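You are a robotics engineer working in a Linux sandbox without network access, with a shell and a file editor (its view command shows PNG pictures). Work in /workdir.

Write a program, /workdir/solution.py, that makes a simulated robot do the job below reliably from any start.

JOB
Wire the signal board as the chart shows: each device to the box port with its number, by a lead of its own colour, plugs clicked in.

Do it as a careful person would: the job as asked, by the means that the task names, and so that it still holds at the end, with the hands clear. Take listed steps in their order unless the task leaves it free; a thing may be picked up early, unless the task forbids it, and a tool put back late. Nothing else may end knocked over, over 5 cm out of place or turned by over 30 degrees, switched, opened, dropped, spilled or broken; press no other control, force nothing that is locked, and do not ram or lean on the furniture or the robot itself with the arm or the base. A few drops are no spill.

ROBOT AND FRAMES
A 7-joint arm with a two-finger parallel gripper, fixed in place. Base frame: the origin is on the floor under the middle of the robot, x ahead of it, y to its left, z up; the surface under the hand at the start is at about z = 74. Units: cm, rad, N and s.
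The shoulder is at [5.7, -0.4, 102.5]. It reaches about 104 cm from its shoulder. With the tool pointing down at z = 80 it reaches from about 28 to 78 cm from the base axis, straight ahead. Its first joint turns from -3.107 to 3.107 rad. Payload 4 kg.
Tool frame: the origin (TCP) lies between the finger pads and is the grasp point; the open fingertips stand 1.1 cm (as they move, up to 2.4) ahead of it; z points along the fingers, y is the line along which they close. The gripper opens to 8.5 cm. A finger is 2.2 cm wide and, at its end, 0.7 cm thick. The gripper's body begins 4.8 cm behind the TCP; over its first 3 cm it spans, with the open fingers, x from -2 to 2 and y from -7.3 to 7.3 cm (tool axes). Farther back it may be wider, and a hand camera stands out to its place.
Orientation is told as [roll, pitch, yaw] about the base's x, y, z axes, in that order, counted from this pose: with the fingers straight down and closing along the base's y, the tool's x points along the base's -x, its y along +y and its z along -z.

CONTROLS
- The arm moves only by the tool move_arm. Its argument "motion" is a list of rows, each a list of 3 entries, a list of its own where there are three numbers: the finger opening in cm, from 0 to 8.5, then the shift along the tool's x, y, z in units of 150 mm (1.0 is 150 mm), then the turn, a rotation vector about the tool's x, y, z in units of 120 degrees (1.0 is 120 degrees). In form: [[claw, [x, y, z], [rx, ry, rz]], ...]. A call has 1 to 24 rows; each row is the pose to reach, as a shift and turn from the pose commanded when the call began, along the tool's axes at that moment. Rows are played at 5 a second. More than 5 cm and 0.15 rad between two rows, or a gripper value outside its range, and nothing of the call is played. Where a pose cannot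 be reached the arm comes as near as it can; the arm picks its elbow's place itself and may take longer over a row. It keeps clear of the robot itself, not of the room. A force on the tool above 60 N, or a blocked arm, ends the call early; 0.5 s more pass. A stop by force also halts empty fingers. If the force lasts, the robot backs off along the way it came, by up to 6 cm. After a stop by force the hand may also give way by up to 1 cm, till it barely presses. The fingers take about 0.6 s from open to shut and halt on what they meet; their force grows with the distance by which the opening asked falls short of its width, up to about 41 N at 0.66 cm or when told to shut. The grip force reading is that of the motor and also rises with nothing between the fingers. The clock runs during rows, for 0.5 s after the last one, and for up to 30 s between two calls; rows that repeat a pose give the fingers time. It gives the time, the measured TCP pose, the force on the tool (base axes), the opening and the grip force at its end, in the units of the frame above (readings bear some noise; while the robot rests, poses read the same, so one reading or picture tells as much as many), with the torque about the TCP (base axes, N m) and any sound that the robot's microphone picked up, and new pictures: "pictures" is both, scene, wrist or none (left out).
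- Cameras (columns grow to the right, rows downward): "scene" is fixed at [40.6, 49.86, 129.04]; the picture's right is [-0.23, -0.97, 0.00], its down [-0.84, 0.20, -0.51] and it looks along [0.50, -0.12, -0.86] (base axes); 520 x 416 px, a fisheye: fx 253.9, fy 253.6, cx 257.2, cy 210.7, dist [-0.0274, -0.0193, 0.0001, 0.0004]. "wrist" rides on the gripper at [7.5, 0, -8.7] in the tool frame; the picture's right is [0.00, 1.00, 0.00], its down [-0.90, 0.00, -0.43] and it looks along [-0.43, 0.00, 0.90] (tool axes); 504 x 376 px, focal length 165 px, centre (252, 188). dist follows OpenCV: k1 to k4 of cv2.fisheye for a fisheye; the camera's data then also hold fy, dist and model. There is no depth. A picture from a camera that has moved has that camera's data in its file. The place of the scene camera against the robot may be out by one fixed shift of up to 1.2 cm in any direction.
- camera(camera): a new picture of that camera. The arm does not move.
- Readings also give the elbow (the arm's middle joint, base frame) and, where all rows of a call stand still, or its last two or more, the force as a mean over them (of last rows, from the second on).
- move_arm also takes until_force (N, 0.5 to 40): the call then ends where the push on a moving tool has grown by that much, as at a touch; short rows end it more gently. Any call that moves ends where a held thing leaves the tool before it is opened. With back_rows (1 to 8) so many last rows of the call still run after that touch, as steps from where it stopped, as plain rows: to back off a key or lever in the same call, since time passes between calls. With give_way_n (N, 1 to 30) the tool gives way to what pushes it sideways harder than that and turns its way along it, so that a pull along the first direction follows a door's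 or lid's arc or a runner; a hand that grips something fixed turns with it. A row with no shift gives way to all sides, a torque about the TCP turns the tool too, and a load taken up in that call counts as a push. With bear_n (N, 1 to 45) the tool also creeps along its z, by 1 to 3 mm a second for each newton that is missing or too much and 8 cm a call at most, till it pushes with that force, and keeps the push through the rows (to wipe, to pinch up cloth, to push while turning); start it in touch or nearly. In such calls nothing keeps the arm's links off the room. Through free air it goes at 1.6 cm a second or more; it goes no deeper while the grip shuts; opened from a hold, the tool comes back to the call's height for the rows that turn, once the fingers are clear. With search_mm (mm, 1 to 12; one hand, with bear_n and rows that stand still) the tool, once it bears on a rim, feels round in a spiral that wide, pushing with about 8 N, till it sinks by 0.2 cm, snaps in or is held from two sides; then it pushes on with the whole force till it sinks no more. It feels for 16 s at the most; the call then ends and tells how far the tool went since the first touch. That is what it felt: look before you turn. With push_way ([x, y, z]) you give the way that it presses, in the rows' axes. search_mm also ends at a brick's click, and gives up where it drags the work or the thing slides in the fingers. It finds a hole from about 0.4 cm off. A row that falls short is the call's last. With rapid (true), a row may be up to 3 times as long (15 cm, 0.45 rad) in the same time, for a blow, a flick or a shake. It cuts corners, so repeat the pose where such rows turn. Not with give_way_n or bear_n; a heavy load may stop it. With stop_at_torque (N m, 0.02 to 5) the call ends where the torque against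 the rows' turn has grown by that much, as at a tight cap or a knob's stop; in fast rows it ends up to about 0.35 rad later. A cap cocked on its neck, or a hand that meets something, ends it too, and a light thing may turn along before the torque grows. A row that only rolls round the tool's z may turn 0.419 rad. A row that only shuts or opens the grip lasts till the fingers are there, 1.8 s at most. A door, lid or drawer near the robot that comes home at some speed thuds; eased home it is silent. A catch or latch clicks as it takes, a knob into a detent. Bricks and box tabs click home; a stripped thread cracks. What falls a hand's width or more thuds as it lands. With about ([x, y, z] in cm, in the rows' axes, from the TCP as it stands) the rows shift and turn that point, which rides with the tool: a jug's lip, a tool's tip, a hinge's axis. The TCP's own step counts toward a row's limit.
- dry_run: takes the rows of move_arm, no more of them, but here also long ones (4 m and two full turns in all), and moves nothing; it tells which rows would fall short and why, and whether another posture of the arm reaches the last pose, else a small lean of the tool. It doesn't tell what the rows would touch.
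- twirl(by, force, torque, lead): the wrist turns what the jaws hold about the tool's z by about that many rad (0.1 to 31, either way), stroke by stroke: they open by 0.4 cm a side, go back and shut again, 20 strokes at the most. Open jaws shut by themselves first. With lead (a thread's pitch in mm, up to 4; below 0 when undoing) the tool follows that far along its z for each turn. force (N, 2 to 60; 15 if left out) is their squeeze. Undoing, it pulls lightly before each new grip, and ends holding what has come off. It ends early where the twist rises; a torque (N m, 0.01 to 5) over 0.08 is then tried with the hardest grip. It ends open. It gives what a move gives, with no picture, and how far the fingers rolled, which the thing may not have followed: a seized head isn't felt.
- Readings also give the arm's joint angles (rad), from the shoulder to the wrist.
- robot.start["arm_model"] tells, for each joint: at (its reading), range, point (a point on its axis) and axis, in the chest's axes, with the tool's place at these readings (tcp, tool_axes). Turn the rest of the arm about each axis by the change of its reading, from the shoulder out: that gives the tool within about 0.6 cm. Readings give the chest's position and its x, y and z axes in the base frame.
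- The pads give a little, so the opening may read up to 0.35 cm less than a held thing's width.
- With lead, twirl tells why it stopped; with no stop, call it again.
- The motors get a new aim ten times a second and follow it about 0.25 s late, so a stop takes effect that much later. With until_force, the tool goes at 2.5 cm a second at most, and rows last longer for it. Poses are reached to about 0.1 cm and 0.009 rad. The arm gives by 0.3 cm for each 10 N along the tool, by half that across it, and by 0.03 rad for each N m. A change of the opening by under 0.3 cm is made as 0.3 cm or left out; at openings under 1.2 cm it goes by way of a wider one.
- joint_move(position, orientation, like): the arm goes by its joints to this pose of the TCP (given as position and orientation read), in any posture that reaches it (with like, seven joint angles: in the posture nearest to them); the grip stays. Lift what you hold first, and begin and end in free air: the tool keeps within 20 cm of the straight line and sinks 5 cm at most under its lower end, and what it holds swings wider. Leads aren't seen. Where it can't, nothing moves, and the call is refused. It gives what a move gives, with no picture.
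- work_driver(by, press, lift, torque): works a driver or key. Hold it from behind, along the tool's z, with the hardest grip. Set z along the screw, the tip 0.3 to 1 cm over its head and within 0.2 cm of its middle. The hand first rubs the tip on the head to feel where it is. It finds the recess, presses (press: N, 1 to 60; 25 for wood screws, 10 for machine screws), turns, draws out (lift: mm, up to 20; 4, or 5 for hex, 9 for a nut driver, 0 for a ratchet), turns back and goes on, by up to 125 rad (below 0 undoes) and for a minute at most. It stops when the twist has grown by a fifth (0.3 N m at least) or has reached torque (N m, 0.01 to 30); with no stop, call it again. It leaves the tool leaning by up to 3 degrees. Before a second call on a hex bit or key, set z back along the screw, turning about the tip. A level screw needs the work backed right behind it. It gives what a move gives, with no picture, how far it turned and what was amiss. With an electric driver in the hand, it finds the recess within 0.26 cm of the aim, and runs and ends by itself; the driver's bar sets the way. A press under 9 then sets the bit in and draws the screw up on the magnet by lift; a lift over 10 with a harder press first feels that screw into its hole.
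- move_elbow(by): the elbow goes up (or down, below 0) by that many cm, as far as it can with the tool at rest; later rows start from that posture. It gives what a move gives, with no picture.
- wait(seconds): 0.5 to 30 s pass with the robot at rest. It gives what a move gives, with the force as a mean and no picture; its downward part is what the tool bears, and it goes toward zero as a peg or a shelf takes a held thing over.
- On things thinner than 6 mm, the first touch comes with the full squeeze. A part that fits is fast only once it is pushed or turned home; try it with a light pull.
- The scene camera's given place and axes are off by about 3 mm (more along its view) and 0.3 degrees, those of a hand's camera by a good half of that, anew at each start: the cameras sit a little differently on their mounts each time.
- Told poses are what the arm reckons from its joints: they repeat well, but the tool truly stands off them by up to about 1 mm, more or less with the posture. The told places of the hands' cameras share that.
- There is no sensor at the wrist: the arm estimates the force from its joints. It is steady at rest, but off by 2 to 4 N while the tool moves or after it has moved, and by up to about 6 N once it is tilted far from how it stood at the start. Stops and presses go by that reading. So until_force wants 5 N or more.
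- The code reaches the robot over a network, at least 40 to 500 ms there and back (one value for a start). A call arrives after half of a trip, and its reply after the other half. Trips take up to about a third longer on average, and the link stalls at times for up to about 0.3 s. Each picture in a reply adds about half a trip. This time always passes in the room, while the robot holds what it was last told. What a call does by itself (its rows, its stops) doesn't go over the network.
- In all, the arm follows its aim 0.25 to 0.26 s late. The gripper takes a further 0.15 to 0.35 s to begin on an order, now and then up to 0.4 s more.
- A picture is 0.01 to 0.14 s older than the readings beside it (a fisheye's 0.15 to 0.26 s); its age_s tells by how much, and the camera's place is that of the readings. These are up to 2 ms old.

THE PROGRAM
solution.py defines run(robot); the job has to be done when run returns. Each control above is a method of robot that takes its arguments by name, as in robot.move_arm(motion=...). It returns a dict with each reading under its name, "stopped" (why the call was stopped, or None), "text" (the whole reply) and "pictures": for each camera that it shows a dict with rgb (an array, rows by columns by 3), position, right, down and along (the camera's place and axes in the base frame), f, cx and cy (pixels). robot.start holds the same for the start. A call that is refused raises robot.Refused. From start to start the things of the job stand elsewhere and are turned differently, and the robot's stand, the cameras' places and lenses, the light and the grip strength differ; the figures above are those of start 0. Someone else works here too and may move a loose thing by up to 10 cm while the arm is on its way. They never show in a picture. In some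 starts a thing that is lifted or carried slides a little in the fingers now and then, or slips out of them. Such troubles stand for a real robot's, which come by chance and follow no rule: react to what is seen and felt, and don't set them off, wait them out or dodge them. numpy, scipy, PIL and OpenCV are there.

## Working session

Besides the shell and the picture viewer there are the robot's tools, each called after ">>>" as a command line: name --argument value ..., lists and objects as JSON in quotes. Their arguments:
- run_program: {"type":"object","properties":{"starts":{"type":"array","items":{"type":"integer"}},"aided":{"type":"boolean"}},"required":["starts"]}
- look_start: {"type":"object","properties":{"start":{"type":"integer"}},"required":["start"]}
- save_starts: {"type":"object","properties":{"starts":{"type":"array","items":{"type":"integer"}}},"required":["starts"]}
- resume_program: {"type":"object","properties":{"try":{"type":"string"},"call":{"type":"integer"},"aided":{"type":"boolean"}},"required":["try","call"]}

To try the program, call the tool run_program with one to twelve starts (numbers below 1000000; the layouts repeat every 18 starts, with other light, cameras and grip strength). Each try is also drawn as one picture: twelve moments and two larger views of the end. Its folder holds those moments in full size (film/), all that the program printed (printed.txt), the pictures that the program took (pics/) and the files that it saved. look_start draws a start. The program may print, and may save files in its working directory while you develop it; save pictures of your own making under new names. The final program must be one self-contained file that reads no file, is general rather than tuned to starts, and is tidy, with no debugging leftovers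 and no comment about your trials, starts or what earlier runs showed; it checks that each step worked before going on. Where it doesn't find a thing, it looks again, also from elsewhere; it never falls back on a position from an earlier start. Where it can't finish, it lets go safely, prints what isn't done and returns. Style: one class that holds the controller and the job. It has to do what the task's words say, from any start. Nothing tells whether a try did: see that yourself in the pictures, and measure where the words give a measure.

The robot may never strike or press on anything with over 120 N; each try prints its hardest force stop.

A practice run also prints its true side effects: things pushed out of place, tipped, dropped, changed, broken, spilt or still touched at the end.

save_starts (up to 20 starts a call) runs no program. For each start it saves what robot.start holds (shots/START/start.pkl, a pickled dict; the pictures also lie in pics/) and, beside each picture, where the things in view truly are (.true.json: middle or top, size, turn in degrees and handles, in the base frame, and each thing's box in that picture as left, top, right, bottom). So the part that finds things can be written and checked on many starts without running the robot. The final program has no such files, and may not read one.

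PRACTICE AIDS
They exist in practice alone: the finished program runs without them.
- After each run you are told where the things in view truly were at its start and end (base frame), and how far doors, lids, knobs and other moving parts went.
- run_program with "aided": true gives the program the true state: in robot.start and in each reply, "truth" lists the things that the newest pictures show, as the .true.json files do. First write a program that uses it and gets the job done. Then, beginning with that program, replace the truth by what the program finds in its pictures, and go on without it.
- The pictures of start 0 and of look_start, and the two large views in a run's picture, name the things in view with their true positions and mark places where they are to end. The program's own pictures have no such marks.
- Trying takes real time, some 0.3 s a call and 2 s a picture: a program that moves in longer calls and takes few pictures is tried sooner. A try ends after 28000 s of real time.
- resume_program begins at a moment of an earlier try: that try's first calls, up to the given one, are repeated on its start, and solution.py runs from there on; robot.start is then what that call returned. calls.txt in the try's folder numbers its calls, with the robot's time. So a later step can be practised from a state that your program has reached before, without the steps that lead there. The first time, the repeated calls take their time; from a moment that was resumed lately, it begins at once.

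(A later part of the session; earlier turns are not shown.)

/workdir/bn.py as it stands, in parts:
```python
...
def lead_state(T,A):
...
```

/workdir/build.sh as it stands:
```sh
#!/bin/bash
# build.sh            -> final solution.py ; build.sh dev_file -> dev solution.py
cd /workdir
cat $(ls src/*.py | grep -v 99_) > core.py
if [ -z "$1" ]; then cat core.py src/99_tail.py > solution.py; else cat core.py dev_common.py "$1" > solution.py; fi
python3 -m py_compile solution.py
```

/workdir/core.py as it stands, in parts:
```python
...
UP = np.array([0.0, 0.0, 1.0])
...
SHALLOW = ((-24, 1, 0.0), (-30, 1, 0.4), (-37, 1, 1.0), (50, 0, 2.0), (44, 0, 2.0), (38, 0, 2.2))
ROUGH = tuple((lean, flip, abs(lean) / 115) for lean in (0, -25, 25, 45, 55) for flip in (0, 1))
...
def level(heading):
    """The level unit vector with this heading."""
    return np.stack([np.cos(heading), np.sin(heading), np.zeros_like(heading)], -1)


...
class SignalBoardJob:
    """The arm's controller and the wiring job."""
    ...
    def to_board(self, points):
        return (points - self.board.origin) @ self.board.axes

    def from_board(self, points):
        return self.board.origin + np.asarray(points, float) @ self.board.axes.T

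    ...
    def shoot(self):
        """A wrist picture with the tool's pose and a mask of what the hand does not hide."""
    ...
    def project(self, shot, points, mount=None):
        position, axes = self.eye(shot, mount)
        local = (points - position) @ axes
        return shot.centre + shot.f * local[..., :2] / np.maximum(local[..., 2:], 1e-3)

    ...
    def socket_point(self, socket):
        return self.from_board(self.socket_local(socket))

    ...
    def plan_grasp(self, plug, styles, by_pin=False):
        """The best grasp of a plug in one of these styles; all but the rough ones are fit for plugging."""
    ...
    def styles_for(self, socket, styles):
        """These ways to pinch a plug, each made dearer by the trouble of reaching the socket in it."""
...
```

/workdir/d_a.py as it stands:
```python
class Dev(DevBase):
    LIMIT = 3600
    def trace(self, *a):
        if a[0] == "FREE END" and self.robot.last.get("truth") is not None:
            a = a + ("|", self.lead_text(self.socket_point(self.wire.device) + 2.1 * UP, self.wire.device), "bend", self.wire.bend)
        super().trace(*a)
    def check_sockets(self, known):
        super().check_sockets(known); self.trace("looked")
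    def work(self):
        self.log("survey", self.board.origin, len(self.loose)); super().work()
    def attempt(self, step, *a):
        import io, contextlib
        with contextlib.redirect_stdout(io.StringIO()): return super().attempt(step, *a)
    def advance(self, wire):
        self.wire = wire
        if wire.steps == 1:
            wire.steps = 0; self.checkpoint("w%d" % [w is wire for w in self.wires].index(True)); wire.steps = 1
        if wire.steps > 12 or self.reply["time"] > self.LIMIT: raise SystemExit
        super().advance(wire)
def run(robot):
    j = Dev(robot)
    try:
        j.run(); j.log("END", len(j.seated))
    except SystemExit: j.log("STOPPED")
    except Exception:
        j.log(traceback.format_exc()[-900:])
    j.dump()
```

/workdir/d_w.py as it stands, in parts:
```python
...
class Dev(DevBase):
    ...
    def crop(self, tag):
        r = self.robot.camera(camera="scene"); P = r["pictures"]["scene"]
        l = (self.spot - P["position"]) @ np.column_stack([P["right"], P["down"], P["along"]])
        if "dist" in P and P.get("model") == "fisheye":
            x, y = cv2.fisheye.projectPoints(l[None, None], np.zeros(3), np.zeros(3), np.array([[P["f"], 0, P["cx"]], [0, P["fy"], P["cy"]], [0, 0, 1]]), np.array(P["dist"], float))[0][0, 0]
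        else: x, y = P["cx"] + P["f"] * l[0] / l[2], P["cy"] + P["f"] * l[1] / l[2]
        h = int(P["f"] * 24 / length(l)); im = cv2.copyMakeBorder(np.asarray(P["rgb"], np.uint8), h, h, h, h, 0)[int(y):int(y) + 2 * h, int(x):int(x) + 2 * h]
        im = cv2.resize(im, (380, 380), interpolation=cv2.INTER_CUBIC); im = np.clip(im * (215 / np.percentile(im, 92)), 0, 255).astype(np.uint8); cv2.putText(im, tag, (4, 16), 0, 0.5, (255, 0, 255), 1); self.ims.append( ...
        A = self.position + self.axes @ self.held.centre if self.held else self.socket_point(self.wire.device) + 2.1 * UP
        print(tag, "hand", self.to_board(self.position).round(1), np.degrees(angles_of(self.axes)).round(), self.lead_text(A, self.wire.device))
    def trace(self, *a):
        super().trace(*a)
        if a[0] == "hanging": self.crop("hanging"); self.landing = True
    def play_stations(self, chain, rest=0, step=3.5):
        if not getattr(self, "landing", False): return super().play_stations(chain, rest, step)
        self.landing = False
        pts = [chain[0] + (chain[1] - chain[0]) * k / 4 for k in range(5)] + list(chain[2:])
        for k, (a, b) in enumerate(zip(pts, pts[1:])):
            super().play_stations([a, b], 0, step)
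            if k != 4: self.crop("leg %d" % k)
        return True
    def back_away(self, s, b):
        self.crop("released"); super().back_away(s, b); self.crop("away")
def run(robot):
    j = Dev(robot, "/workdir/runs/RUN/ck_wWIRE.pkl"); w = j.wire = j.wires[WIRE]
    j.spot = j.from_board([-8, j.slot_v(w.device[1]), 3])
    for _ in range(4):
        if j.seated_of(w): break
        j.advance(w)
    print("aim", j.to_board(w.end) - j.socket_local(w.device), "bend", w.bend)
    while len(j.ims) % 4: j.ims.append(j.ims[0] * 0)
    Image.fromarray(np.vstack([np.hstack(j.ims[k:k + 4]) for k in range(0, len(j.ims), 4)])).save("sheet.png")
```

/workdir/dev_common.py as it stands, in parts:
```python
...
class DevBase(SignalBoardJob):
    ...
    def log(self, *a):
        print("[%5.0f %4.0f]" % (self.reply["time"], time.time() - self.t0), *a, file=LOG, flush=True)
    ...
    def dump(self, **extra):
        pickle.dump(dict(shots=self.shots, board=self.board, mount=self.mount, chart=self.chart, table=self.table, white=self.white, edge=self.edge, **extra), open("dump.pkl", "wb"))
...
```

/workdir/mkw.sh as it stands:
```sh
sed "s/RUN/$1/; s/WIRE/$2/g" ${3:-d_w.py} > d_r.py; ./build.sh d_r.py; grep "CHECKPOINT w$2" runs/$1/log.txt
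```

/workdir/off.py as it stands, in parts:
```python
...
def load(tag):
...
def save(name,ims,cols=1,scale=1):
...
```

```bash
cd /workdir && python3 ls_land.py 044 | awk '{printf "%-56s", $0; if (NR%3==0) printf "\n"}'
```

```text
-1 -10.4 13| -6.1 10.2 h-166 p-44|22 d5  155 crude      -1 -10.4 -0| 99.0  0.0 h   0 p  0|33 d0  150 none        0  -9.5  4|-10.3  1.3 h-139 p-22|28 d2  145            
 0  -9.5  5| -9.8  3.5 h-144 p-24|18 d0  150             0  -9.5  9| -8.7 11.1 h-162 p-49|33 d5  170             0  -9.5  9| -7.2 10.5 h-171 p -7|19 d6  140 crude      
 0  -9.5  9| -6.3 10.3 h 174 p-46|21 d3  140             0  -9.5 11| 99.0  0.0 h   0 p  0|21 d2  155 none        1  -8.6  9|-20.4  6.6 h 172 p-51|25 d0 -120 none       
 1  -8.6  9|-15.6  5.3 h-162 p  2|23 d4  -90             1  -8.6  9|-12.9  8.0 h-164 p-18|28 d1   95             1  -8.6  0|-11.5 -2.4 h-117 p  0|25 d7 -100            
 1  -8.6  9|-11.1 10.9 h-179 p-29|22 d8  -90             1  -8.6  9|-10.7  6.1 h-140 p-25|24 d0  150             1  -8.6  9|-10.7  9.7 h-170 p-22|24 d3  -90            
 1  -8.6  9|-10.6  9.0 h-163 p-25|23 d6  -90             1  -8.6  9|-10.5  6.5 h-150 p-25|22 d1  -90             1  -8.6  2|-10.2  2.0 h-131 p-22|18 d1   95            
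 1  -8.6  9| -9.7  7.7 h-151 p-24|26 d4  -90 crude       1  -8.6  9| -9.5  6.6 h-146 p-27|27 d4  -90             1  -8.6  9| -9.4  7.3 h-158 p-18|26 d8  115            
 1  -8.6 12| -9.4 12.7 h-170 p-25|33 d1   95             1  -8.6  9| -9.1  7.8 h-150 p-24|33 d4  -90             1  -8.6  9| -8.9  3.6 h-145 p-28|20 d7 -145            
 1  -8.6  3| -8.8  4.7 h-135 p-25|26 d1   90             1  -8.6 13| -8.7  8.7 h-164 p-29|27 d1   90             1  -8.6  9| -8.6  7.2 h-156 p-32|25 d2 -120            
 1  -8.6  1| -8.6  0.6 h-125 p-21|21 d1  105             1  -8.6  8| -8.2  8.3 h-168 p-35|24 d1  120             1  -8.6  4| -8.1  5.4 h-134 p-30|23 d1  105            
 1  -8.6 -3| -8.1 -0.3 h-127 p-28|26 d2  145 crude       1  -8.6  9| -8.0  8.6 h-169 p-37|25 d5 -140             1  -8.6  9| -7.9  8.5 h-164 p-24|20 d8  110            
 1  -8.6  9| -7.9  4.0 h-137 p-33|19 d5  145             1  -8.6  9| -7.8  6.6 h-155 p-34|21 d7 -140             1  -8.6 11| -7.8 -2.5 h 153 p-37|23 d5 -175            
 1  -8.6  9| -7.7  9.9 h-172 p-16|28 d6  120             1  -8.6  9| -7.6  6.7 h-159 p-39|28 d5  145             1  -8.6  9| -7.6  6.5 h-157 p-24|18 d8  120            
 1  -8.6  9| -7.5  9.3 h-146 p-37|22 d4  -90             1  -8.6  9| -7.4  8.9 h-169 p-45|24 d5  145             1  -8.6  9| -7.4  9.5 h-174 p-18|23 d8  125            
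 1  -8.6  4| -7.2  3.8 h  18 p 23|25 d4 -140             1  -8.6  9| -7.2  9.0 h-172 p-24|28 d8  115             1  -8.6  9| -7.2 18.2 h 133 p-35|18 d4  -90            
 1  -8.6  9| -7.1 11.1 h 176 p-42|20 d3  120             1  -8.6  9| -7.1  8.8 h-173 p-39|18 d2  150             1  -8.6  9| -7.1  8.7 h-163 p-41|21 d6  120            
 1  -8.6  6| -7.0  7.1 h-156 p-39|21 d0  140             1  -8.6  9| -7.0  0.1 h 121 p-23|28 d7  175 crude       1  -8.6  9| -7.0  8.7 h-169 p-41|19 d3  140            
 1  -8.6 -4| -7.0  1.4 h-117 p-27|28 d3  120             1  -8.6 13| -7.0 12.6 h 167 p-41|22 d3  120             1  -8.6  9| -7.0  9.1 h-166 p-41|22 d6  120            
 1  -8.6  9| -7.0  8.2 h-168 p-24|21 d8  120             1  -8.6  9| -7.0  9.8 h-174 p-24|27 d8  115             1  -8.6  9| -6.9  9.8 h-177 p-41|18 d3  140            
 1  -8.6  9| -6.9  8.6 h-169 p-41|19 d2  160             1  -8.6  7| -6.9  7.6 h-163 p-41|28 d0  140             1  -8.6  9| -6.9 10.9 h 178 p-22|18 d6  120            
 1  -8.6 13| -6.9 12.6 h 170 p-42|28 d4  -90             1  -8.6  9| -6.9  7.1 h-163 p-24|19 d8  125             1  -8.6 -4| -6.9  1.6 h-118 p-29|23 d3  120 crude      
 1  -8.6  9| -6.9  9.2 h-175 p-47|20 d5 -145             1  -8.6  7| -6.9  7.5 h-167 p-42|23 d0  150             1  -8.6  3| -6.8  6.8 h-138 p-38|26 d5  140            
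 1  -8.6  6| -6.8  6.4 h-155 p-42|19 d0  150             1  -8.6  9| -6.8  9.6 h-165 p-34|20 d4  -90             1  -8.6 -2| -6.8 -0.7 h-130 p-33|23 d2  155 crude      
 1  -8.6 10| -6.8 10.2 h-177 p-23|26 d3  140             1  -8.6  7| -6.7  7.5 h-167 p-42|26 d0  150             1  -8.6  9| -6.7  9.9 h-171 p-21|20 d6  120            
 1  -8.6  9| -6.7 -4.6 h 162 p-42|26 d7  175             1  -8.6  3| -6.7  4.5 h-149 p-39|27 d0  150             1  -8.6  9| -6.6  8.0 h-179 p-44|18 d5  165            
 1  -8.6  4| -6.6  5.3 h-156 p-37|22 d0  150 crude       1  -8.6  9| -6.6  8.7 h-169 p-47|21 d5  140             1  -8.6  9| -6.6  9.9 h-169 p-31|24 d7 -145            
 1  -8.6  4| -6.5  4.6 h-141 p-43|25 d8 -150             1  -8.6  9| -6.5  9.1 h 178 p-51|25 d6  150             1  -8.6 10| -6.5 10.0 h-172 p-22|20 d2  145 crude      
 1  -8.6  9| -6.5 11.0 h 173 p-22|27 d3  140 crude       1  -8.6 12| -6.4 10.8 h 175 p-25|33 d3  140 crude       1  -8.6  9| -6.3  9.2 h-170 p -8|24 d8  120            
 1  -8.6  9| -6.2  5.8 h-158 p-44|27 d5  165             1  -8.6  9| -5.9 10.8 h 175 p-22|27 d6  120 crude       1  -8.6 11| -5.8 10.6 h 170 p-23|21 d4  -90 none       
 1  -8.6  9| -2.9 12.3 h 153 p -5|23 d7  150             1  -8.6  9| -1.9  7.8 h 160 p-26|18 d7  155             1  -8.6  9| -1.2  7.8 h 145 p-24|19 d7  145            
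 1  -8.6 11| -1.0 14.8 h -11 p 17|27 d2  150 crude       1  -8.6  9|  0.3  7.8 h 156 p-28|27 d7  155             1  -8.6  9|  0.8 16.8 h  85 p  1|26 d6  120 crude      
 1  -8.6  3| 99.0  0.0 h   0 p  0|19 d1   90 none        1  -8.6  9| 99.0  0.0 h   0 p  0|19 d4  150 none        1  -8.6  3| 99.0  0.0 h   0 p  0|20 d1   90 none       
 1  -8.6  8| 99.0  0.0 h   0 p  0|20 d0  145 none        1  -8.6  9| 99.0  0.0 h   0 p  0|22 d2  145 none        1  -8.6 13| 99.0  0.0 h   0 p  0|22 d7 -150 none       
 1  -8.6  4| 99.0  0.0 h   0 p  0|24 d2  160 none        1  -8.6  9| 99.0  0.0 h   0 p  0|24 d4  150 none        1  -8.6  9| 99.0  0.0 h   0 p  0|24 d6  140 none       
 1  -8.6  9| 99.0  0.0 h   0 p  0|33 d6  -95 none        1  -8.6  9| 99.0  0.0 h   0 p  0|33 d8 -100 none       
```

```bash
cd /workdir && python3 - <<'EOF'
s=open('d_w.py').read()
s=s.replace('''self.ims.append(im)
''','''self.ims.append(im)
        sh = self.shoot(); im = np.clip(sh.rgb * (215 / np.percentile(sh.rgb, 85)), 0, 255).astype(np.uint8)
        cc, B = self.lead_state(self.position + self.axes @ self.held.centre if self.held else self.socket_point(self.wire.device) + 2.1 * UP, r)
        if B is not None: cv2.circle(im, tuple(self.project(sh, B).astype(int).tolist()), 16, (255, 0, 255), 1)
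        self.ims.append(np.vstack([im[:, 62:442], np.zeros((4, 380, 3), np.uint8)])); self.robot.last = r
''')
s=s.replace('if k != 4: self.crop','if k not in (3, 4): self.crop').replace('self.crop("released"); ','')
s=s.replace('sheet.png"))','sheet.png")); j.dump()').replace('.save("sheet.png")','.save("sheet.png"); j.dump()')
open('d_w.py','w').write(s)
EOF
./mkw.sh 044_start25 6
```

```text
[ 1008  934] CHECKPOINT w6 call 472
```

>>> resume_program --try "044_start25" --call 472 --aided true

```text
start 25: the program ran to its end; ended at 1119 s after 62 calls; force stops 0; side effects: none; picture: runs/049_start25/film.png
truly, at the start (base frame, cm): yellow lead middle [72.0, 33.5, 74.3]; yellow plug middle [70.3, 23.6, 74.8], turned 100.0 degrees; yellow plug middle [73.7, 23.6, 74.8], turned 161.0 degrees; blue lead middle [53.8, 34.4, 74.3]; blue plug middle [55.5, 24.5, 74.8], turned 66.0 degrees; blue plug middle [58.7, 25.7, 74.8], turned 171.0 degrees; yellow lead middle [82.4, 28.8, 74.3]; yellow plug middle [79.6, 19.1, 74.8], turned 103.0 degrees; yellow plug middle [83.0, 18.7, 74.8], turned 153.0 degrees; blue lead middle [64.4, 33.9, 74.3]; blue plug middle [63.4, 23.9, 74.8], turned 50.0 degrees; blue plug middle [66.8, 24.1, 74.8], turned 156.0 degrees; red lead middle [51.1, -3.6, 74.3]; red plug middle [49.1, 6.3, 74.8], turned -151.0 degrees; red plug middle [52.5, 6.4, 74.8], turned -25.0 degrees; blue lead middle [79.5, -30.3, 74.8]
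truly, at the end (base frame, cm): yellow lead middle [68.2, 1.1, 84.4]; yellow plug middle [70.3, 1.2, 79.6], turned 85.0 degrees; yellow plug middle [61.2, 5.4, 79.6], turned -112.0 degrees; blue lead middle [64.1, -15.1, 83.6]; blue plug middle [61.3, -7.2, 79.6], turned -139.0 degrees; yellow lead middle [62.2, 21.3, 80.1]; yellow plug middle [50.7, 21.5, 75.0], turned 113.0 degrees; yellow plug middle [61.2, 13.9, 79.6], turned -124.0 degrees; blue lead middle [64.3, 33.6, 74.3]; blue plug middle [62.7, 23.8, 74.8], turned 75.0 degrees; blue plug middle [66.0, 23.7, 74.8], turned 148.0 degrees; red lead middle [69.2, -1.1, 82.0]; red plug middle [61.2, -3.1, 79.6], turned -141.0 degrees; red plug middle [70.3, -3.0, 79.8], turned 57.0 degrees; yellow lead middle [68.3, -13.7, 85.7]; yellow plug middle [70.3, -7.2, 79.6], turned 101.0 degrees
hanging hand [-7.4 18.4 29. ] [-90.   2.   0.] B( -7.4   2.1 31.1 h -86 p-48) via (-5 11 23)(-9 10 8)
leg 0 hand [-7.3 18.3 24.5] [-90.  -9.  -0.] B( -7.3   2.3 26.7 h -85 p-57) via (-4 12 20)(-5 12 18)
leg 1 hand [-7.3 18.3 20. ] [-90. -19.   0.] B( -7.3   2.7 22.4 h -90 p-66) via (-4 14 19)(-5 14 17)
leg 2 hand [-7.3 18.3 15.5] [-90. -29.   0.] B( -7.3   3.0 18.1 h -78 p-78) via (-5 16 18)(-6 16 16)
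leg 5 hand [-0.9 15.4  6.1] [-120.  -40.   -0.] B( -7.0   8.5  1.5 h-167 p-20) via (8 9 11)(7 11 9)
away hand [-5.9  6.7 14.4] [-120.  -40.    0.] B(-10.1   7.8  1.0 h-164 p -6) via (6 10 7)(5 12 5)
aim [-8.6  9.  -4. ] bend 1.0
```

View /workdir/runs/049_start25/sheet.png

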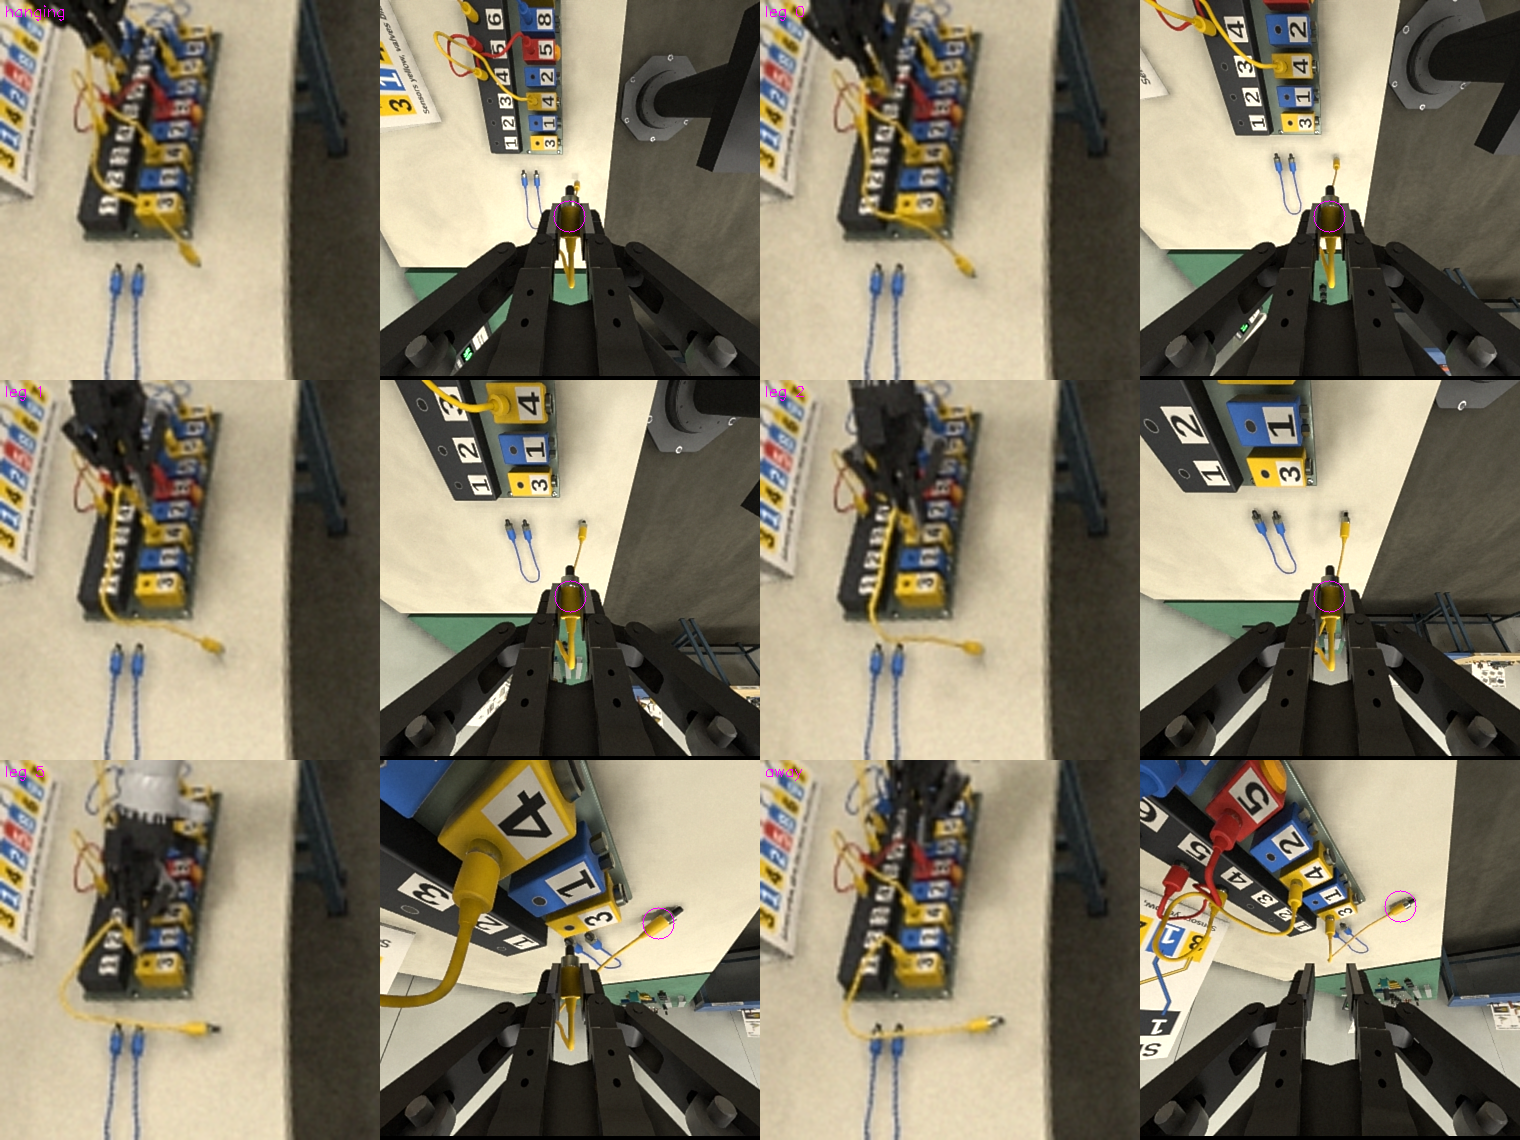

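```bash
cd /workdir && grep -h "pecks" runs/044_start*/log.txt | cut -c1-200 | head -40; echo; grep -h "PECKS" runs/044_start*/log.txt | awk -F'[][]' '{n=split($4,a,","); if (n>3) print}' | cut -c1-190
```

```text
[  348  333] pecks -0.06 [-0.03, -0.11, -0.02, -0.02, -0.03, -0.01, -0.02, -0.02, 0.0, -0.01, -0.02, -0.03, -0.0, -0.01, -0.01, -0.0, -0.01, -0.02, -0.01, -0.01, -0.01] #20
[  846  774] pecks -0.15 [-0.03, -0.05, 0.0, 0.0, 0.01, -0.01, 0.0, -0.11, 0.0, 0.0, 0.01, 0.02, 0.02, -0.0, 0.02, 0.0, 0.03, 0.02, 0.02, -0.0, 0.01] #54
[  790  710] pecks -0.08 [-0.18, -0.04, 0.02, -0.02, -0.03, -0.03, 0.01, -0.01, -0.01, -0.02, -0.01, 0.0, 0.0, 0.0, 0.0, -0.0, 0.0, -0.0, -0.01, -0.01, 0.0] #60
[  826  761] pecks -0.08 [-0.1, 0.01, 0.05, 0.01, -0.01, -0.09, -0.01, 0.01, 0.05] #60
[  861  806] pecks -0.08 [-0.11, 0.0, -0.13, 0.01, 0.03, 0.03, 0.04, 0.01, 0.11] #60
[ 1008  970] pecks -0.06 [-0.04, -0.05, 0.07, -0.05, 0.05, 0.05, 0.05, -0.01, 0.1, 0.01, 0.03, 0.07, 0.06, 0.05, 0.11, -0.01, 0.0, 0.1, 0.11, -0.0, 0.12] #65
[ 1042 1019] pecks -0.06 [-0.03, -0.02, 0.04, 0.03, 0.02, 0.06, 0.06, 0.01, 0.1] #65
[ 1078 1072] pecks -0.06 [-0.03, -0.08, 0.05, -0.1, -0.09, 0.05, 0.05, -0.01, 0.05] #65
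[ 1219 1245] pecks -0.08 [-0.01, 0.03, 0.09, 0.04, 0.02, -0.01, 0.06, 0.04, 0.09, 0.02, 0.02, 0.08, 0.1, 0.03, 0.09, 0.01, 0.01, 0.11, 0.12, 0.02, 0.09] #70
[ 1254 1296] pecks -0.08 [-0.04, -0.08, 0.05, 0.02, 0.0, 0.05, 0.05, 0.01, 0.08] #70
[ 1397 1475] pecks -0.04 [-0.05, 0.04, 0.08, 0.05, 0.06, 0.07, 0.05, 0.01, 0.08, 0.0, 0.03, 0.05, 0.09, 0.05, 0.08, -0.01, 0.02, 0.09, 0.14, 0.01, 0.11] #75
[ 1431 1534] pecks -0.04 [0.04, 0.06, 0.08, 0.03, -0.09, -0.07, 0.02, 0.03, 0.06] #75
[ 1466 1589] pecks -0.04 [-0.06, 0.03, -0.01, 0.03, 0.01, -0.04, 0.03, 0.01, 0.06] #75
[ 1614 1734] pecks 0.02 [-0.04, -0.04, -0.03, -0.05, -0.05, -0.04, -0.12, -0.04, -0.01] #80
[ 1651 1779] pecks 0.02 [-0.04, -0.04, -0.07, -0.02, -0.06, -0.04, -0.17, -0.05, -0.02] #80
[ 1792 1923] pecks -0.04 [-0.11, 0.01, 0.03, -0.09, -0.07, 0.01, 0.02, -0.01, 0.04, 0.0, -0.01, 0.06, 0.1, -0.02, 0.03, 0.02, -0.02, 0.07, 0.1, -0.01, 0.06] #85
[ 1828 1972] pecks -0.04 [-0.11, -0.1, -0.0, -0.12, -0.17, -0.01, 0.05, -0.01, -0.01] #85
[ 3143 3114] pecks -0.06 [-0.06, -0.01, -0.06, -0.02, -0.01, -0.12, -0.14, 0.01, 0.02, -0.02, 0.02, 0.02, 0.01, 0.02, 0.02, 0.0, 0.02, 0.0, 0.02, -0.02, 0.02] #196
[ 3179 3158] pecks -0.06 [-0.07, 0.03, 0.04, 0.02, 0.04, 0.04, 0.03, 0.01, 0.04] #196
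[ 3214 3201] pecks -0.06 [-0.1, -0.02, -0.03, -0.03, 0.05, -0.07, 0.07, -0.01, 0.06] #196
[ 3357 3334] pecks -0.09 [-0.04, 0.01, -0.02, 0.01, 0.05, -0.08, -0.06, 0.02, 0.07, 0.02, 0.01, 0.08, 0.1, 0.01, 0.08, 0.02, 0.03, 0.06, 0.09, 0.01, 0.06] #201
[ 3392 3381] pecks -0.09 [-0.03, 0.02, 0.02, -0.0, 0.04, -0.08, -0.01, -0.01, 0.08] #201
[ 3429 3427] pecks -0.09 [-0.15, -0.03, 0.03, -0.04, 0.01, -0.03, 0.02, -0.02, 0.07] #201
[ 3572 3561] pecks -0.12 [-0.04, 0.03, 0.06, 0.03, 0.04, -0.05, 0.07, -0.0, 0.05, 0.02, 0.0, 0.04, 0.07, 0.04, 0.05, -0.0, 0.02, 0.04, 0.09, 0.0, 0.06] #206
[ 3608 3612] pecks -0.12 [-0.11, 0.01, 0.04, -0.05, -0.11, 0.03, 0.03, 0.0, 0.03] #206
[ 3643 3661] pecks -0.12 [-0.02, -0.15, 0.02, -0.07, -0.01, 0.02, 0.04, 0.02, 0.03] #206

[ 1699 1524] PECKS ('port', 5) -0.21 [-0.01, -0.01, -0.07, -0.01, -0.0, -0.0, -0.01, -0.01, -0.12, -0.01, 0.0, -0.03, -0.05, -0.01, 0.0, -0.01, 0.0, -0.29] [ 0.62 -0.21] #104
[ 1779 1592] PECKS ('device', 8) 0.06 [-0.09, -0.04, -0.11, -0.07, -0.04, -0.33] [ 0.12 -0.21] #107
[ 1202 1081] PECKS ('device', 8) 0.01 [-0.07, -0.0, 0.01, -0.23] [-0.12 -0.21] #97
[ 1204  983] PECKS ('port', 5) -0.06 [-0.03, 0.01, -0.08, -0.02, -0.02, -0.01, -0.44] [0.12 0.21] #81
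[  500  434] PECKS ('port', 1) 0.27 [0.02, -0.0, -0.0, 0.01, 0.02, -0.0, 0.02, 0.01, 0.01, 0.01, 0.01, 0.0, 0.01, 0.03, 0.02, 0.02, -0.01, 0.02, 0.01, -0.46] [-0.75  0.  ] #30
[ 1048  892] PECKS ('port', 4) -0.08 [-0.05, -0.0, -0.12, -0.02, -0.02, -0.04, -0.03, -0.0, -0.18, -0.02, 0.01, -0.07, -0.08, -0.01, -0.01, -0.01, 0.0, -0.26] [ 0.62 -0.21] #62
[ 1625 1386] PECKS ('device', 7) 0.14 [-0.0, -0.0, -0.1, -0.02, 0.01, 0.01, -0.27] [0.12 0.21] #95
[ 2222 1773] PECKS ('device', 7) 0.05 [-0.03, -0.07, -0.0, -0.0, -0.02, 0.0, -0.02, -0.03, -0.01, -0.04, -0.28] [-0.38  0.21] #214
[  441  389] PECKS ('device', 0) 0.29 [-0.06, -0.01, -0.01, 0.0, -0.01, -0.28] [ 0.12 -0.21] #28
[  612  530] PECKS ('device', 2) -0.05 [-0.17, -0.01, -0.0, -0.11, -0.22] [-0.12  0.21] #36
[  540  509] PECKS ('device', 2) -0.11 [-0.06, -0.07, 0.0, -0.03, -0.05, -0.0, 0.01, -0.3] [-0.5  0. ] #29
[ 1556 1668] PECKS ('device', 2) 0.02 [-0.09, -0.02, 0.1, -0.21] [-0.12 -0.21] #80
```

```bash
cd /workdir && python3 sm.py 044 33 22 20 | cut -c1-700; grep -h "MET" runs/044_start*/log.txt | cut -c14-210
```

```text
== start 20 
 w0@26/66s pick d1:1/2 B:none#31 unseen bend -1.0 #31 HEARD pop call 97 d1:1/3 B(-7.9 4 h155 p-24) p0:2/3 SNAG 6.5 [-4.7 -2.5 -0.2] #33 HEARD pop call 138 EMPTY ('device', 1) #34 looked #35 B(5.6 12 h-101 p3)crude set B:none#47 unseen bend -1.0 #47 HEARD pop call 182 d1:1/3 B(-10.1 9 h-145 p-25) p0:1/3 SNAG 6.5 [-4.   3.1  0. ] #49 SNAG 11.0 [-8.9  0.2  0.9] #49 
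 w1@224/547s e pick d3:1/2 B(-7.1 -7 h-176 p-42) p1:1/3 
 w2@279/692s pick d0:1/2 B:none#79 unseen bend -1.0 #79 HEARD pop call 352 d0:1/3 B(-9.8 11 h161 p-30) p2:2/3 
 w3@392/962s pick(crude) set d2:1/2 B(-6.5 -2 h172 p-22)crude set B:none#91 unseen bend -1.0 #91 HEARD pop call 462 d2:1/2 B(-8.0 1 h132 p-16) p3:3/2 
 w4@502/1252s pick d4:1/2 e B(-6.8 10 h-165 p-34) !socket cannot be reached#98 set B(-10.8 10 h-175 p-31) p4:1/3 
 w5@569/1415s e pick(crude) set d6:1/2 B(-6.7 -18 h171 p-21) p5:1/2 
 w6@634/1579s pick d8:3/3 B(-7.9 -25 h164 p-24) p6:2/3 
 w7@692/1718s pick(crude) set drawn d5:1/2 B(-6.9 5 h-175 p-47) p7:3/4 
 w8@783/1941s pick(crude) set MET !fingers met something beside plug#131 play failed: [ 55.59 -26.62  85.37] [-1.08  0.77 -0.35  1.77 -0.89  0.58  2.01] ['stopped in row 4: the held t !t tool; commanded pose is now measured one#133 d7:1/2 B(-8.9 -9 h-145 p-28) p8:1/3 looked #146 END 18
== start 22 
 w0@26/59s pick play failed: [35.58 27.27 89.48] [ 1.42  0.7   0.52  1.66  0.21  1.2  -2.23] ['stopped in row 7: the held thin !t tool; commanded pose is now measured one#11 d1:1/3 B(-10.5 19 h-150 p-25) p0:2/3 
 w1@98/220s pick d3:1/3 B(-7.0 -8 h-167 p-41) p1:1/2 
 w2@148/344s pick(crude) set d0:1/3 B(-6.6 11 h156 p-37)crude set B(-10.1 17 h131 p-18) p2:1/2 
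 w3@229/537s pick(crude) set d2:1/4 B:none#59 unseen bend -1.0 #59 HEARD pop call 322 d2:1/4 B(-8.2 -1 h166 p-30) p3:2/6 
 w4@366/850s pick e e play failed: [34.77 13.76 90.74] [-0.76  0.48 -0.63  2.3  -0.79  0.73  2.4 ] ['stopped in row 6: the held thin !t tool; commanded pose is now measured one#64 MET !fingers met something beside plug#69 set d4:1/2 B(-7.5 9 h-146 p-37) p4:1/3 
 w5@464/1076s pick e d6:1/2 B(-7.0 -17 h166 p-41) p5:7/2 
 w6@526/1220s pick e HEARD thud call 541 play failed: [ 55.44 -19.52  98.78] [-0.74  0.73 -0.34  1.09 -0.16  1.5   1.97] ['stopped in row 9: the held t !t tool; commanded pose is now measured one#84 d8:1/2 B(-11.1 -6 h-179 p-29) p6:1/4 
 w7@599/1388s pick MET !fingers met something beside plug#94 e d5:1/2 e B(-6.1 -14 h166 p-44)crude set B(-10.9 -15 h-175 p-16) p7:1/3 
 w8@679/1577s pick(crude) set play failed: [ 58.42 -20.65  79.65] [-1.17  1.15 -0.67  1.46 -0.38  0.82  2.  ] ['stopped in row 4: the held t !plug slipped out of fingers#108 d7:1/8 B:none#125 unseen bend 1.0 #125 HEARD pop call 778 HEARD pop call 779 d7:1/2 EMPTY ('device', 8) #126 looked #131 e e B:none#151 unseen bend 1.0 #151 HEARD pop call 851 d7:2/2 B(-6.2 -2 h-175 p-23)crude set B(-10.0 -2 h173 p0)crude set B:none#157 unseen bend 1.0 #157 HEARD pop call 909 d7:1/2 B(-11.0 6 h153 p-26) p8:1/6 B(-8.7 -6 h163 p-8)crude e set B(-9.5 -0 h167 p0)crude set B(-11.0 -1 h-174 p7)crude set B(-10.7 -7 h154 p0)crude set B:none#169 unseen bend 1.0 #169 HEARD pop call 1016 HEARD pop call 1017 d8:1/3 
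== start 33 
 w0@26/56s pick(crude) set d1:1/3 B(-9.4 -0 h170 p-25) p0:1/4 
 w1@93/214s pick(crude) set d3:1/3 B(-6.4 -7 h-175 p-25)crude set B(-7.2 -6 h-176 p-25) p1:2/3 
 w2@177/393s pick d0:1/4 B:none#49 unseen bend 1.0 #49 HEARD pop call 252 e d0:1/3 B(-5.5 23 h99 p-21) p2:2/3 
 w3@292/627s pick pick(crude) set !plug did not click in#60 set !plug did not click in#65 set !plug did not click in#70 set !plug did not click in#75 set d2:4/10 NOCLICK !plug did not click in#80 set d2:2/4 B(0.2 -0 h-109 p0)crude set B(-13.1 18 h123 p-20) p3:2/3 
 w4@999/1952s pick d4:1/3 B(-9.1 8 h-150 p-24) p4:2/3 
 w5@1052/2066s pick(crude) e set d6:3/3 e e B:none#124 unseen bend 1.0 #124 HEARD pop call 1153 d6:1/3 B(0.1 -10 h-90 p-11)crude MET !fingers met something beside plug#136 e B(2.3 -10 h-14 p8)crude e set B(-11.2 -16 h-105 p-15) p5:2/3 
 w6@1239/2448s pick(crude) set set d8:1/3 e e B:none#171 unseen bend 1.0 #171 HEARD pop call 1347 d8:1/3 B(-6.6 -13 h-146 p-40) p6:1/4 
 w7@1385/2750s pick(crude) set d5:1/4 B(-8.7 -15 h162 p-49) p7:2/4 
 w8@1459/2915s pick pick(crude) set e e !there is no way to device#190 set !plug did not click in#196 set !plug did not click in#201 set !plug did not click in#206 set STOPPED
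MET table 0.37 [0.0, 0.0, 3.3] stopped in row 6: the force on the tool changed by as much as was asked; the commanded pose now lies on the row's line, as far along as the tool got #78
MET [ 0.02 -0.29  0.39] [-0.33 -0.17  0.93] [ 0.7 -4.6  1. ] [-0.3 -5.5  7. ] None [50.    0.    0.    0.62 -0.1   2.3   4.16] call 808 #131
MET [ 0.08 -0.17  0.29] [-0.29 -0.37  0.88] [-1.  -1.8 -0.3] [ 0.8 -2.7  3.6] None [62.   -8.    0.    0.62 -0.1   2.9   1.85] call 673 #107
MET [0.07 0.02 0.36] [0.02 0.11 0.99] [-0.2  1.4  0.5] [-0.6  1.3  4.1] stopped in row 5: the force on the tool changed by as much as was asked; the commanded pose now lies on the row's line, as fa
MET [ 0.2  -0.16  0.17] [-0.15 -0.41  0.9 ] [-2.8  0.2  0.5] [-1.5 -1.2  4.4] None [58.   -8.    0.    0.62 -0.1   2.9   1.88] call 608 #94
MET [-0.23  0.48  0.19] [-0.65  0.38  0.66] [-5.6  0.3  1.8] [-7.2  3.5  3.8] None 0 call 1124 #212
MET [-0.18  0.47  0.28] [-0.65  0.38  0.66] [-0.6  0.7  1.1] [-3.8  5.   5.1] None 0 call 1202 #242
MET [-0.3   0.54  0.4 ] [-0.65  0.38  0.66] [-2.3 -1.4  0.3] [-3.2 -0.1  1.8] stopped in row 5: the force on the tool changed by as much as was asked; the commanded pose now lies on the row's line,
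MET [-0.13  0.42  0.28] [-0.65  0.38  0.66] [-2.6 -0.3  1.7] [-4.5  4.8  3.7] None 0 call 1298 #282
MET [-0.16  0.41  0.31] [-0.65  0.38  0.66] [-2.6  0.6  3. ] [-3.2  4.3  4.6] None 0 call 1346 #302
MET [-0.14  0.4   0.29] [-0.65  0.38  0.66] [-3.5  0.7  1.5] [-5.1  3.8  2.8] None 0 call 1395 #322
MET [-0.18  0.35  0.28] [-0.65  0.38  0.66] [-1.3 -0.3 -0.5] [-3.2  2.5  3.8] None 0 call 1444 #342
MET [ 0.25 -0.15  0.4 ] [-0.23 -0.08  0.97] [ 0.3 -1.   1.6] [ 1.1 -1.6  7.5] None [ 45.     0.   -20.     0.4    1.3    2.3   19.12] call 147 #24
MET [-0.09  0.18  0.33] [-0.21  0.3   0.93] [-0.4 -1.3 -1.5] [-2.1 -0.9  4.1] None [50.    0.    0.    0.62 -0.1   2.9   0.63] call 87 #16
MET [0.19 0.04 0.36] [-0.12  0.12  0.99] [ 0.5 -0.8  1.9] [-0.9  0.   7.3] None [-24.     0.     0.     0.9   -0.1    2.9    0.57] call 60 #13
MET [-0.03 -0.51  1.07] [-0.01 -0.48  0.88] [2.6 0.5 1.2] [1.2 0.9 1.5] stopped in row 5: the force on the tool changed by as much as was asked; the commanded pose now lies on the row's line, as fa
```

```bash
cd /workdir && cat t_m.py | head -40; cat > t_g.py <<'EOF'
# t_g.py run: re-plan the grasps of the free ends that were taken crudely
import sys,glob,re,pickle,numpy as np
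from core import *
np.set_printoptions(precision=1,suppress=True,linewidth=200)
for d in sorted(glob.glob('/workdir/runs/%s_start*'%sys.argv[1])):
    for l in open(d+'/log.txt'):
        b=l.split('] ',1)[-1]
        if b.startswith('CHECKPOINT'): W=int(b.split()[1][1:])
        if b.startswith('FREE END') and 'False' in b:
            x=[float(x) for x in re.findall(r'-?\d+\.?\d*',b.split('|')[0].split('#')[0])]
            j=SignalBoardJob.__new__(SignalBoardJob); j.__dict__.update(pickle.load(open(d+'/ck_w%d.pkl'%W,'rb')))
            w=j.wires[W]; j.seated.add(w.device); j.loose=[]; j.clutter[:]=False; j.misses=[]
            h,p=np.radians(x[5:7]); plug=Record(colour=w.colour,centre=j.from_board([x[2],x[3],x[4]-4]),way=np.cos(p)*level(h)+np.sin(p)*UP)
            st=j.styles_for(w.port,SHALLOW)
            g=j.plan_grasp(plug,st); r=j.plan_grasp(plug,ROUGH)
            print(d[-2:],'w%d'%W,'d%d'%w.device[1],'sw',j.sweep,np.array(x[2:]),'x %.0f'%plug.centre[0],'wish',np.array([s[2] for s in st]),'|',g and g.info,'|',r and '%.1f'%r.cost)
EOF
./build.sh d_a.py; python3 t_g.py 044
```

```text
from off import *
ims=[]
for tag,k,col in [('19',43,'red'),('20',60,'yellow'),('21',39,'yellow'),('21',70,'red'),('22',40,'yellow'),('22',112,'blue'),('24',32,'yellow'),('27',35,'yellow')]:
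    j,shots,D=load('044_start'+tag); j.seated=set()
    T=[t for s in shots[k:k+2] for t in s.truth or [] if col+' plug' in t['name']]
    pts=[j.to_board(np.array(t['centre']))+[0,0,4] for t in T]; c=[t for t,p in zip(T,pts) if p[0]<-2 and abs(p[1])<23]
    print(tag,k,[(j.to_board(np.array(t['centre']))+[0,0,4]).round(1) for t in c][:1])
    around=np.array(c[0]['centre']) if c else j.from_board([-8.6,0,-3])
    for p in j.measure(shots[k:k+2],col,around,8): print('   ',j.to_board(p.centre)+[0,0,4],p.way,p.score)
    for s in shots[k:k+2]:
        im=bright(s); x,y=j.project(s,around).astype(int); im=cv2.copyMakeBorder(im,60,60,60,60,0)[max(y,0):max(y,0)+120,x:x+120].copy(); ims.append(im)
save('s',ims,8,1.55)
19 w4 d4 sw 1 [ -6.5  -9.9   1.2 172.  -13.9] x 45 wish [0.2 0.6 1.1 2.  2.1 2.3] | None | 3.3
19 w4 d4 sw 1 [  -9.7   -9.4    0.9 -100.4   -5.8] x 42 wish [0.2 0.6 1.1 2.  2.1 2.3] | [-24.    0.    0.    0.6  -0.1   2.9   0.3] | 0.4
19 w5 d6 sw 1 [ -7.2 -18.9   0.9 171.5  -7.7] x 44 wish [0.2 0.6 1.1 2.  2.1 2.3] | None | 3.2
19 w5 d6 sw 1 [ -8.  -16.2   0.8  43.3  -0. ] x 43 wish [0.2 0.6 1.1 2.  2.1 2.3] | None | 2.5
20 w0 d1 sw 1 [   5.6   11.7    4.6 -101.7    3.6] x 57 wish [0.2 0.6 1.1 2.  2.1 2.3] | None | 2.0
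20 w3 d2 sw 1 [ -6.5  -1.6   1.3 172.4 -22.3] x 45 wish [0.2 0.6 1.1 2.  2.1 2.3] | None | 2.9
21 w3 d2 sw 1 [ -6.6   8.2   2.1 143.6 -39.3] x 45 wish [0.2 0.6 1.1 2.  2.1 2.3] | [ 50.   10.  -30.    0.6  -0.1   2.9   7.7] | 3.6
22 w2 d0 sw 1 [ -6.6  11.5   2.  156.1 -37.9] x 40 wish [0.2 0.6 1.1 2.  2.1 2.3] | [38.  10.   0.   0.6  0.3  2.9  6.5] | 4.3
22 w7 d5 sw 1 [ -6.1 -14.4   2.5 166.7 -44.2] x 40 wish [0.3 0.6 1.1 2.  2.1 2.3] | [ 50.  -10.  -30.    0.6   0.3   2.9   6.8] | 2.8
22 w8 d7 sw 1 [  -6.2   -2.4    1.4 -175.4  -23. ] x 40 wish [0.4 0.7 1.2 2.  2.1 2.3] | None | 3.9
22 w8 d7 sw 1 [-10.   -2.1   0.8 173.3  -0. ] x 36 wish [0.4 0.7 1.2 2.  2.1 2.3] | [-30.    8.    0.    0.6   0.3   2.9  11.3] | 1.9
22 w8 d7 sw 1 [ -8.7  -5.9   0.8 163.1  -9. ] x 38 wish [0.4 0.7 1.2 2.  2.1 2.3] | None | 3.5
22 w8 d7 sw 1 [ -9.5  -0.3   0.8 167.4  -0. ] x 37 wish [0.4 0.7 1.2 2.  2.1 2.3] | None | 1.3
22 w8 d7 sw 1 [ -11.    -0.7    0.8 -175.     7.4] x 35 wish [0.4 0.7 1.2 2.  2.1 2.3] | None | 1.9
22 w8 d7 sw 1 [-10.7  -7.4   0.8 154.6  -0. ] x 36 wish [0.4 0.7 1.2 2.  2.1 2.3] | None | 1.9
22 w8 d7 sw 1 [  8.1   9.5   7.  125.7 -24.6] x 54 wish [0.4 0.7 1.2 2.  2.1 2.3] | [-24.    0.    0.    0.9  -0.1   2.9  11.5] | 10.6
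23 w1 d3 sw 1 [ -6.9   2.6   1.6 118.  -29.1] x 54 wish [0.2 0.6 1.1 2.  2.1 2.3] | None | 5.1
23 w1 d3 sw 1 [ -7.7   3.    1.6 124.1 -24.9] x 54 wish [0.2 0.6 1.1 2.  2.1 2.3] | [-24.    0.    0.    0.6   0.3   2.3   3.2] | 2.1
23 w3 d2 sw 1 [ -6.8   9.1   1.9 130.7 -33.8] x 54 wish [0.2 0.6 1.1 2.  2.1 2.3] | [-37.   10.   45.    0.6  -0.1   2.9   8.1] | 4.0
26 w0 d1 sw 1 [ -8.8   7.9   1.5 134.9 -25.9] x 47 wish [0.2 0.6 1.1 2.  2.1 2.3] | [-24.    0.    0.    0.9  -0.1   2.9   0.6] | 0.6
26 w3 d2 sw 1 [ -8.1   8.7   1.5 127.1 -28.3] x 48 wish [0.2 0.6 1.1 2.  2.1 2.3] | [-24.    0.    0.    0.6  -0.1   2.9   1.6] | 1.5
26 w3 d2 sw 1 [ -9.3   8.1   1.4 127.9 -22. ] x 47 wish [0.2 0.6 1.1 2.  2.1 2.3] | [-24.    0.    0.    0.9  -0.1   2.9   0.3] | 0.2
26 w3 d2 sw 1 [ -9.4   8.    1.4 128.7 -25.3] x 47 wish [0.2 0.6 1.1 2.  2.1 2.3] | [-24.    0.    0.    0.9  -0.1   2.9   0.2] | 0.1
26 w3 d2 sw 1 [ -9.5   8.1   1.3 128.8 -20.2] x 47 wish [0.2 0.6 1.1 2.  2.1 2.3] | [-24.    0.    0.    0.9  -0.1   2.9   0.2] | 0.2
26 w3 d2 sw 1 [ -7.   -1.8   1.1 176.4 -10.5] x 49 wish [0.2 0.6 1.1 2.  2.1 2.3] | None | 3.3
26 w3 d2 sw 1 [-10.    7.8   1.3 132.9 -20.5] x 46 wish [0.2 0.6 1.1 2.  2.1 2.3] | [-24.    0.    0.    0.9  -0.1   2.9   0.2] | 0.2
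26 w3 d2 sw 1 [ -8.7   8.7   1.4 122.3 -23.3] x 48 wish [0.2 0.6 1.1 2.  2.1 2.3] | [-24.    0.    0.    0.9  -0.1   2.9   0.8] | 0.6
26 w4 d4 sw 1 [  -9.7    7.7    1.4 -151.8  -24.3] x 47 wish [0.3 0.6 1.1 2.  2.1 2.3] | [-24.    0.  -15.    0.9  -0.1   2.9   1.2] | 1.3
26 w5 d6 sw 1 [  0.8 -25.2   1.1 -85.2   1.5] x 57 wish [0.4 0.7 1.2 2.  2.1 2.3] | [-24.    0.    0.    0.9  -0.1   2.9   0.4] | 0.0
27 w1 d3 sw 1 [  -6.5   -6.8    1.3 -173.8  -22.9] x 45 wish [0.2 0.6 1.1 2.  2.1 2.3] | None | 3.5
27 w3 d2 sw 1 [-1.  -6.4  4.8 11.2 17.3] x 50 wish [0.2 0.6 1.1 2.  2.1 2.3] | None | 1.1
27 w5 d6 sw 1 [  -5.9  -19.2    1.3 -175.2  -22.4] x 45 wish [0.2 0.6 1.1 2.  2.1 2.3] | None | 2.6
28 w8 d7 sw 1 [  -7.   -12.7    1.6 -121.9  -24. ] x 49 wish [0.4 0.7 1.2 2.  2.1 2.4] | [ 44.  -10.   45.    0.6  -0.1   2.3  10. ] | 5.7
33 w1 d3 sw 1 [  -6.4   -6.6    1.4 -175.1  -25.6] x 60 wish [0.3 0.7 1.2 2.  2.1 2.4] | None | 3.3
33 w3 d2 sw 1 [   0.2   -0.1    4.9 -109.6   -0.7] x 66 wish [0.3 0.7 1.2 2.  2.1 2.4] | [-24.    0.    0.    0.6   0.3   2.9  13. ] | 1.7
33 w5 d6 sw 1 [  0.1  -9.7   4.5 -90.6 -11.6] x 66 wish [0.3 0.7 1.2 2.  2.2 2.4] | None | 2.8
33 w5 d6 sw 1 [  2.3 -10.4   4.4 -14.9   8.1] x 69 wish [0.3 0.7 1.2 2.  2.2 2.4] | [ 38.  -10.  -15.    0.6   0.3   2.9  15.2] | 2.8
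```

```bash
cd /workdir && sed -n '/CHECKPOINT w3/,/CHECKPOINT w4/p' runs/044_start26/log.txt | cut -c14-170 | sed -n '8,34p'; python3 - <<'EOF'
from off import *
import pickle
j,shots,D=load('044_start26')
ck=pickle.load(open('runs/044_start26/ck_w4.pkl','rb')); print([j.to_board(m).round(1) for m in ck['misses']])
print([(p.colour,j.to_board(p.centre).round(1),round(p.score,2)) for p in ck['loose']])
EOF
```

```text
set down [ 0.1 30.  -3.2] -40.0 -0.45 4.28 #33
insertion ('device', 2) 145.0 3.27 #33
measured [ 0.87 29.27  0.8 ] [-69.66  -0.  ] 0.98 #36
closing #36
grip 1.57 28.1 [-0.5   0.05  2.02] [0.65 0.   0.76] [50.    0.    0.    0.62 -0.1   2.9   0.43] [-69.82  49.68   0.29] #36
insertion ('device', 2) 145.0 3.08 #36
hanging #36
PECKS ('device', 2) -0.05 [-0.17, -0.01, -0.0, -0.11, -0.22] [-0.12  0.21] #36
PUSH True -0.49/7 -0.73/17 -1.13/12 [-0.13 -0.03] [-0.11 -0.04] #36
measured [-8.11  8.67  1.53] [127.08 -28.31] 0.97 #38
FREE END [-8.6 11.4] (array([-8.11,  8.67,  1.53]), array([127.08, -28.31]), False) | unseen bend -1.0 #38
closing #38
grip 1.51 27.9 [-0.58 -0.1   2.21] [0.91 0.   0.42] [25.    0.    0.    0.4   0.    2.9   1.86] [127.29  -3.5   -0.11] #38
set down [-11.95  10.83  -2.52] 147.28 0.0 0.33 #38
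measured [-9.31  8.12  1.43] [127.87 -22.01] 0.97 #40
FREE END [-11.95  10.83] (array([-9.31,  8.12,  1.43]), array([127.87, -22.01]), False) | unseen bend -1.0 #40
closing #40
grip 1.57 27.8 [-0.67 -0.03  2.21] [0.91 0.   0.42] [25.    0.    0.    0.4   0.    2.9   1.22] [127.92   2.92   0.  ] #40
set down [-11.95  10.83  -2.52] 147.28 0.0 0.33 #40
measured [-9.36  8.    1.45] [128.67 -25.31] 0.96 #42
FREE END [-11.95  10.83] (array([-9.36,  8.  ,  1.45]), array([128.67, -25.31]), False) | unseen bend -1.0 #42
closing #42
grip 1.57 27.9 [-0.86  0.02  2.18] [ 0.71 -0.    0.7 ] [45.    0.    0.    0.4   0.    2.9   1.39] [128.72  19.42  -0.17] #42
set down [-11.95  10.83  -2.52] 147.28 0.0 0.37 #42
measured [-9.47  8.13  1.32] [128.83 -20.16] 0.96 #44
FREE END [-11.95  10.83] (array([-9.47,  8.13,  1.32]), array([128.83, -20.16]), False) | unseen bend -1.0 #44
closing #44
[array([-8.8,  7.9, -2.5])]
[('yellow', array([  2.3, -26. ,  -3.2]), np.float32(1.0)), ('yellow', array([19.4, 18.9, -3.2]), np.float32(0.99)), ('red', array([-9.4,  4.1, -3.2]), np.float32(0.98)), ('yellow', array([16.4, 20.1, -3.2]), np.float32(0.98)), ('yellow', array([  5.7, -26.2,  -3.2]), np.float32(0.98)), ('blue', array([ 17.6, -18.6,  -3.2]), np.float32(0.97)), ('blue', array([ 14.6, -17.4,  -3.2]), np.float32(0.96)), ('blue', array([ 12.6, -25.6,  -3.2]), np.float32(0.96)), ('blue', array([  9.2, -26. ,  -3.2]), np.float32(0.94)), ('yellow', array([10. , 35.1, -3.2]), np.float32(0.93)), ('red', array([-12.8,   4.7,  -3.2]), np.float32(0.84)), ('yellow', array([ 8.2,  1.9, -3.2]), np.float32(0.8)), ('yellow', array([-4.9,  8.3, -3.2]), np.float32(0.79)), ('yellow', array([ 9. ,  4.5, -3.2]), np.float32(0.76)), ('blue', array([ 2.8,  8.3, -3.2]), np.float32(0.75)), ('blue', array([ 8.6,  9.3, -3.2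]), np.float32(0.71)), ('blue', array([ 2.8, -2.1, -3.2]), np.float32(0.71)), ('blue', array([ 4.6,  9.5, -3.2]), np.float32(0.71))]
```

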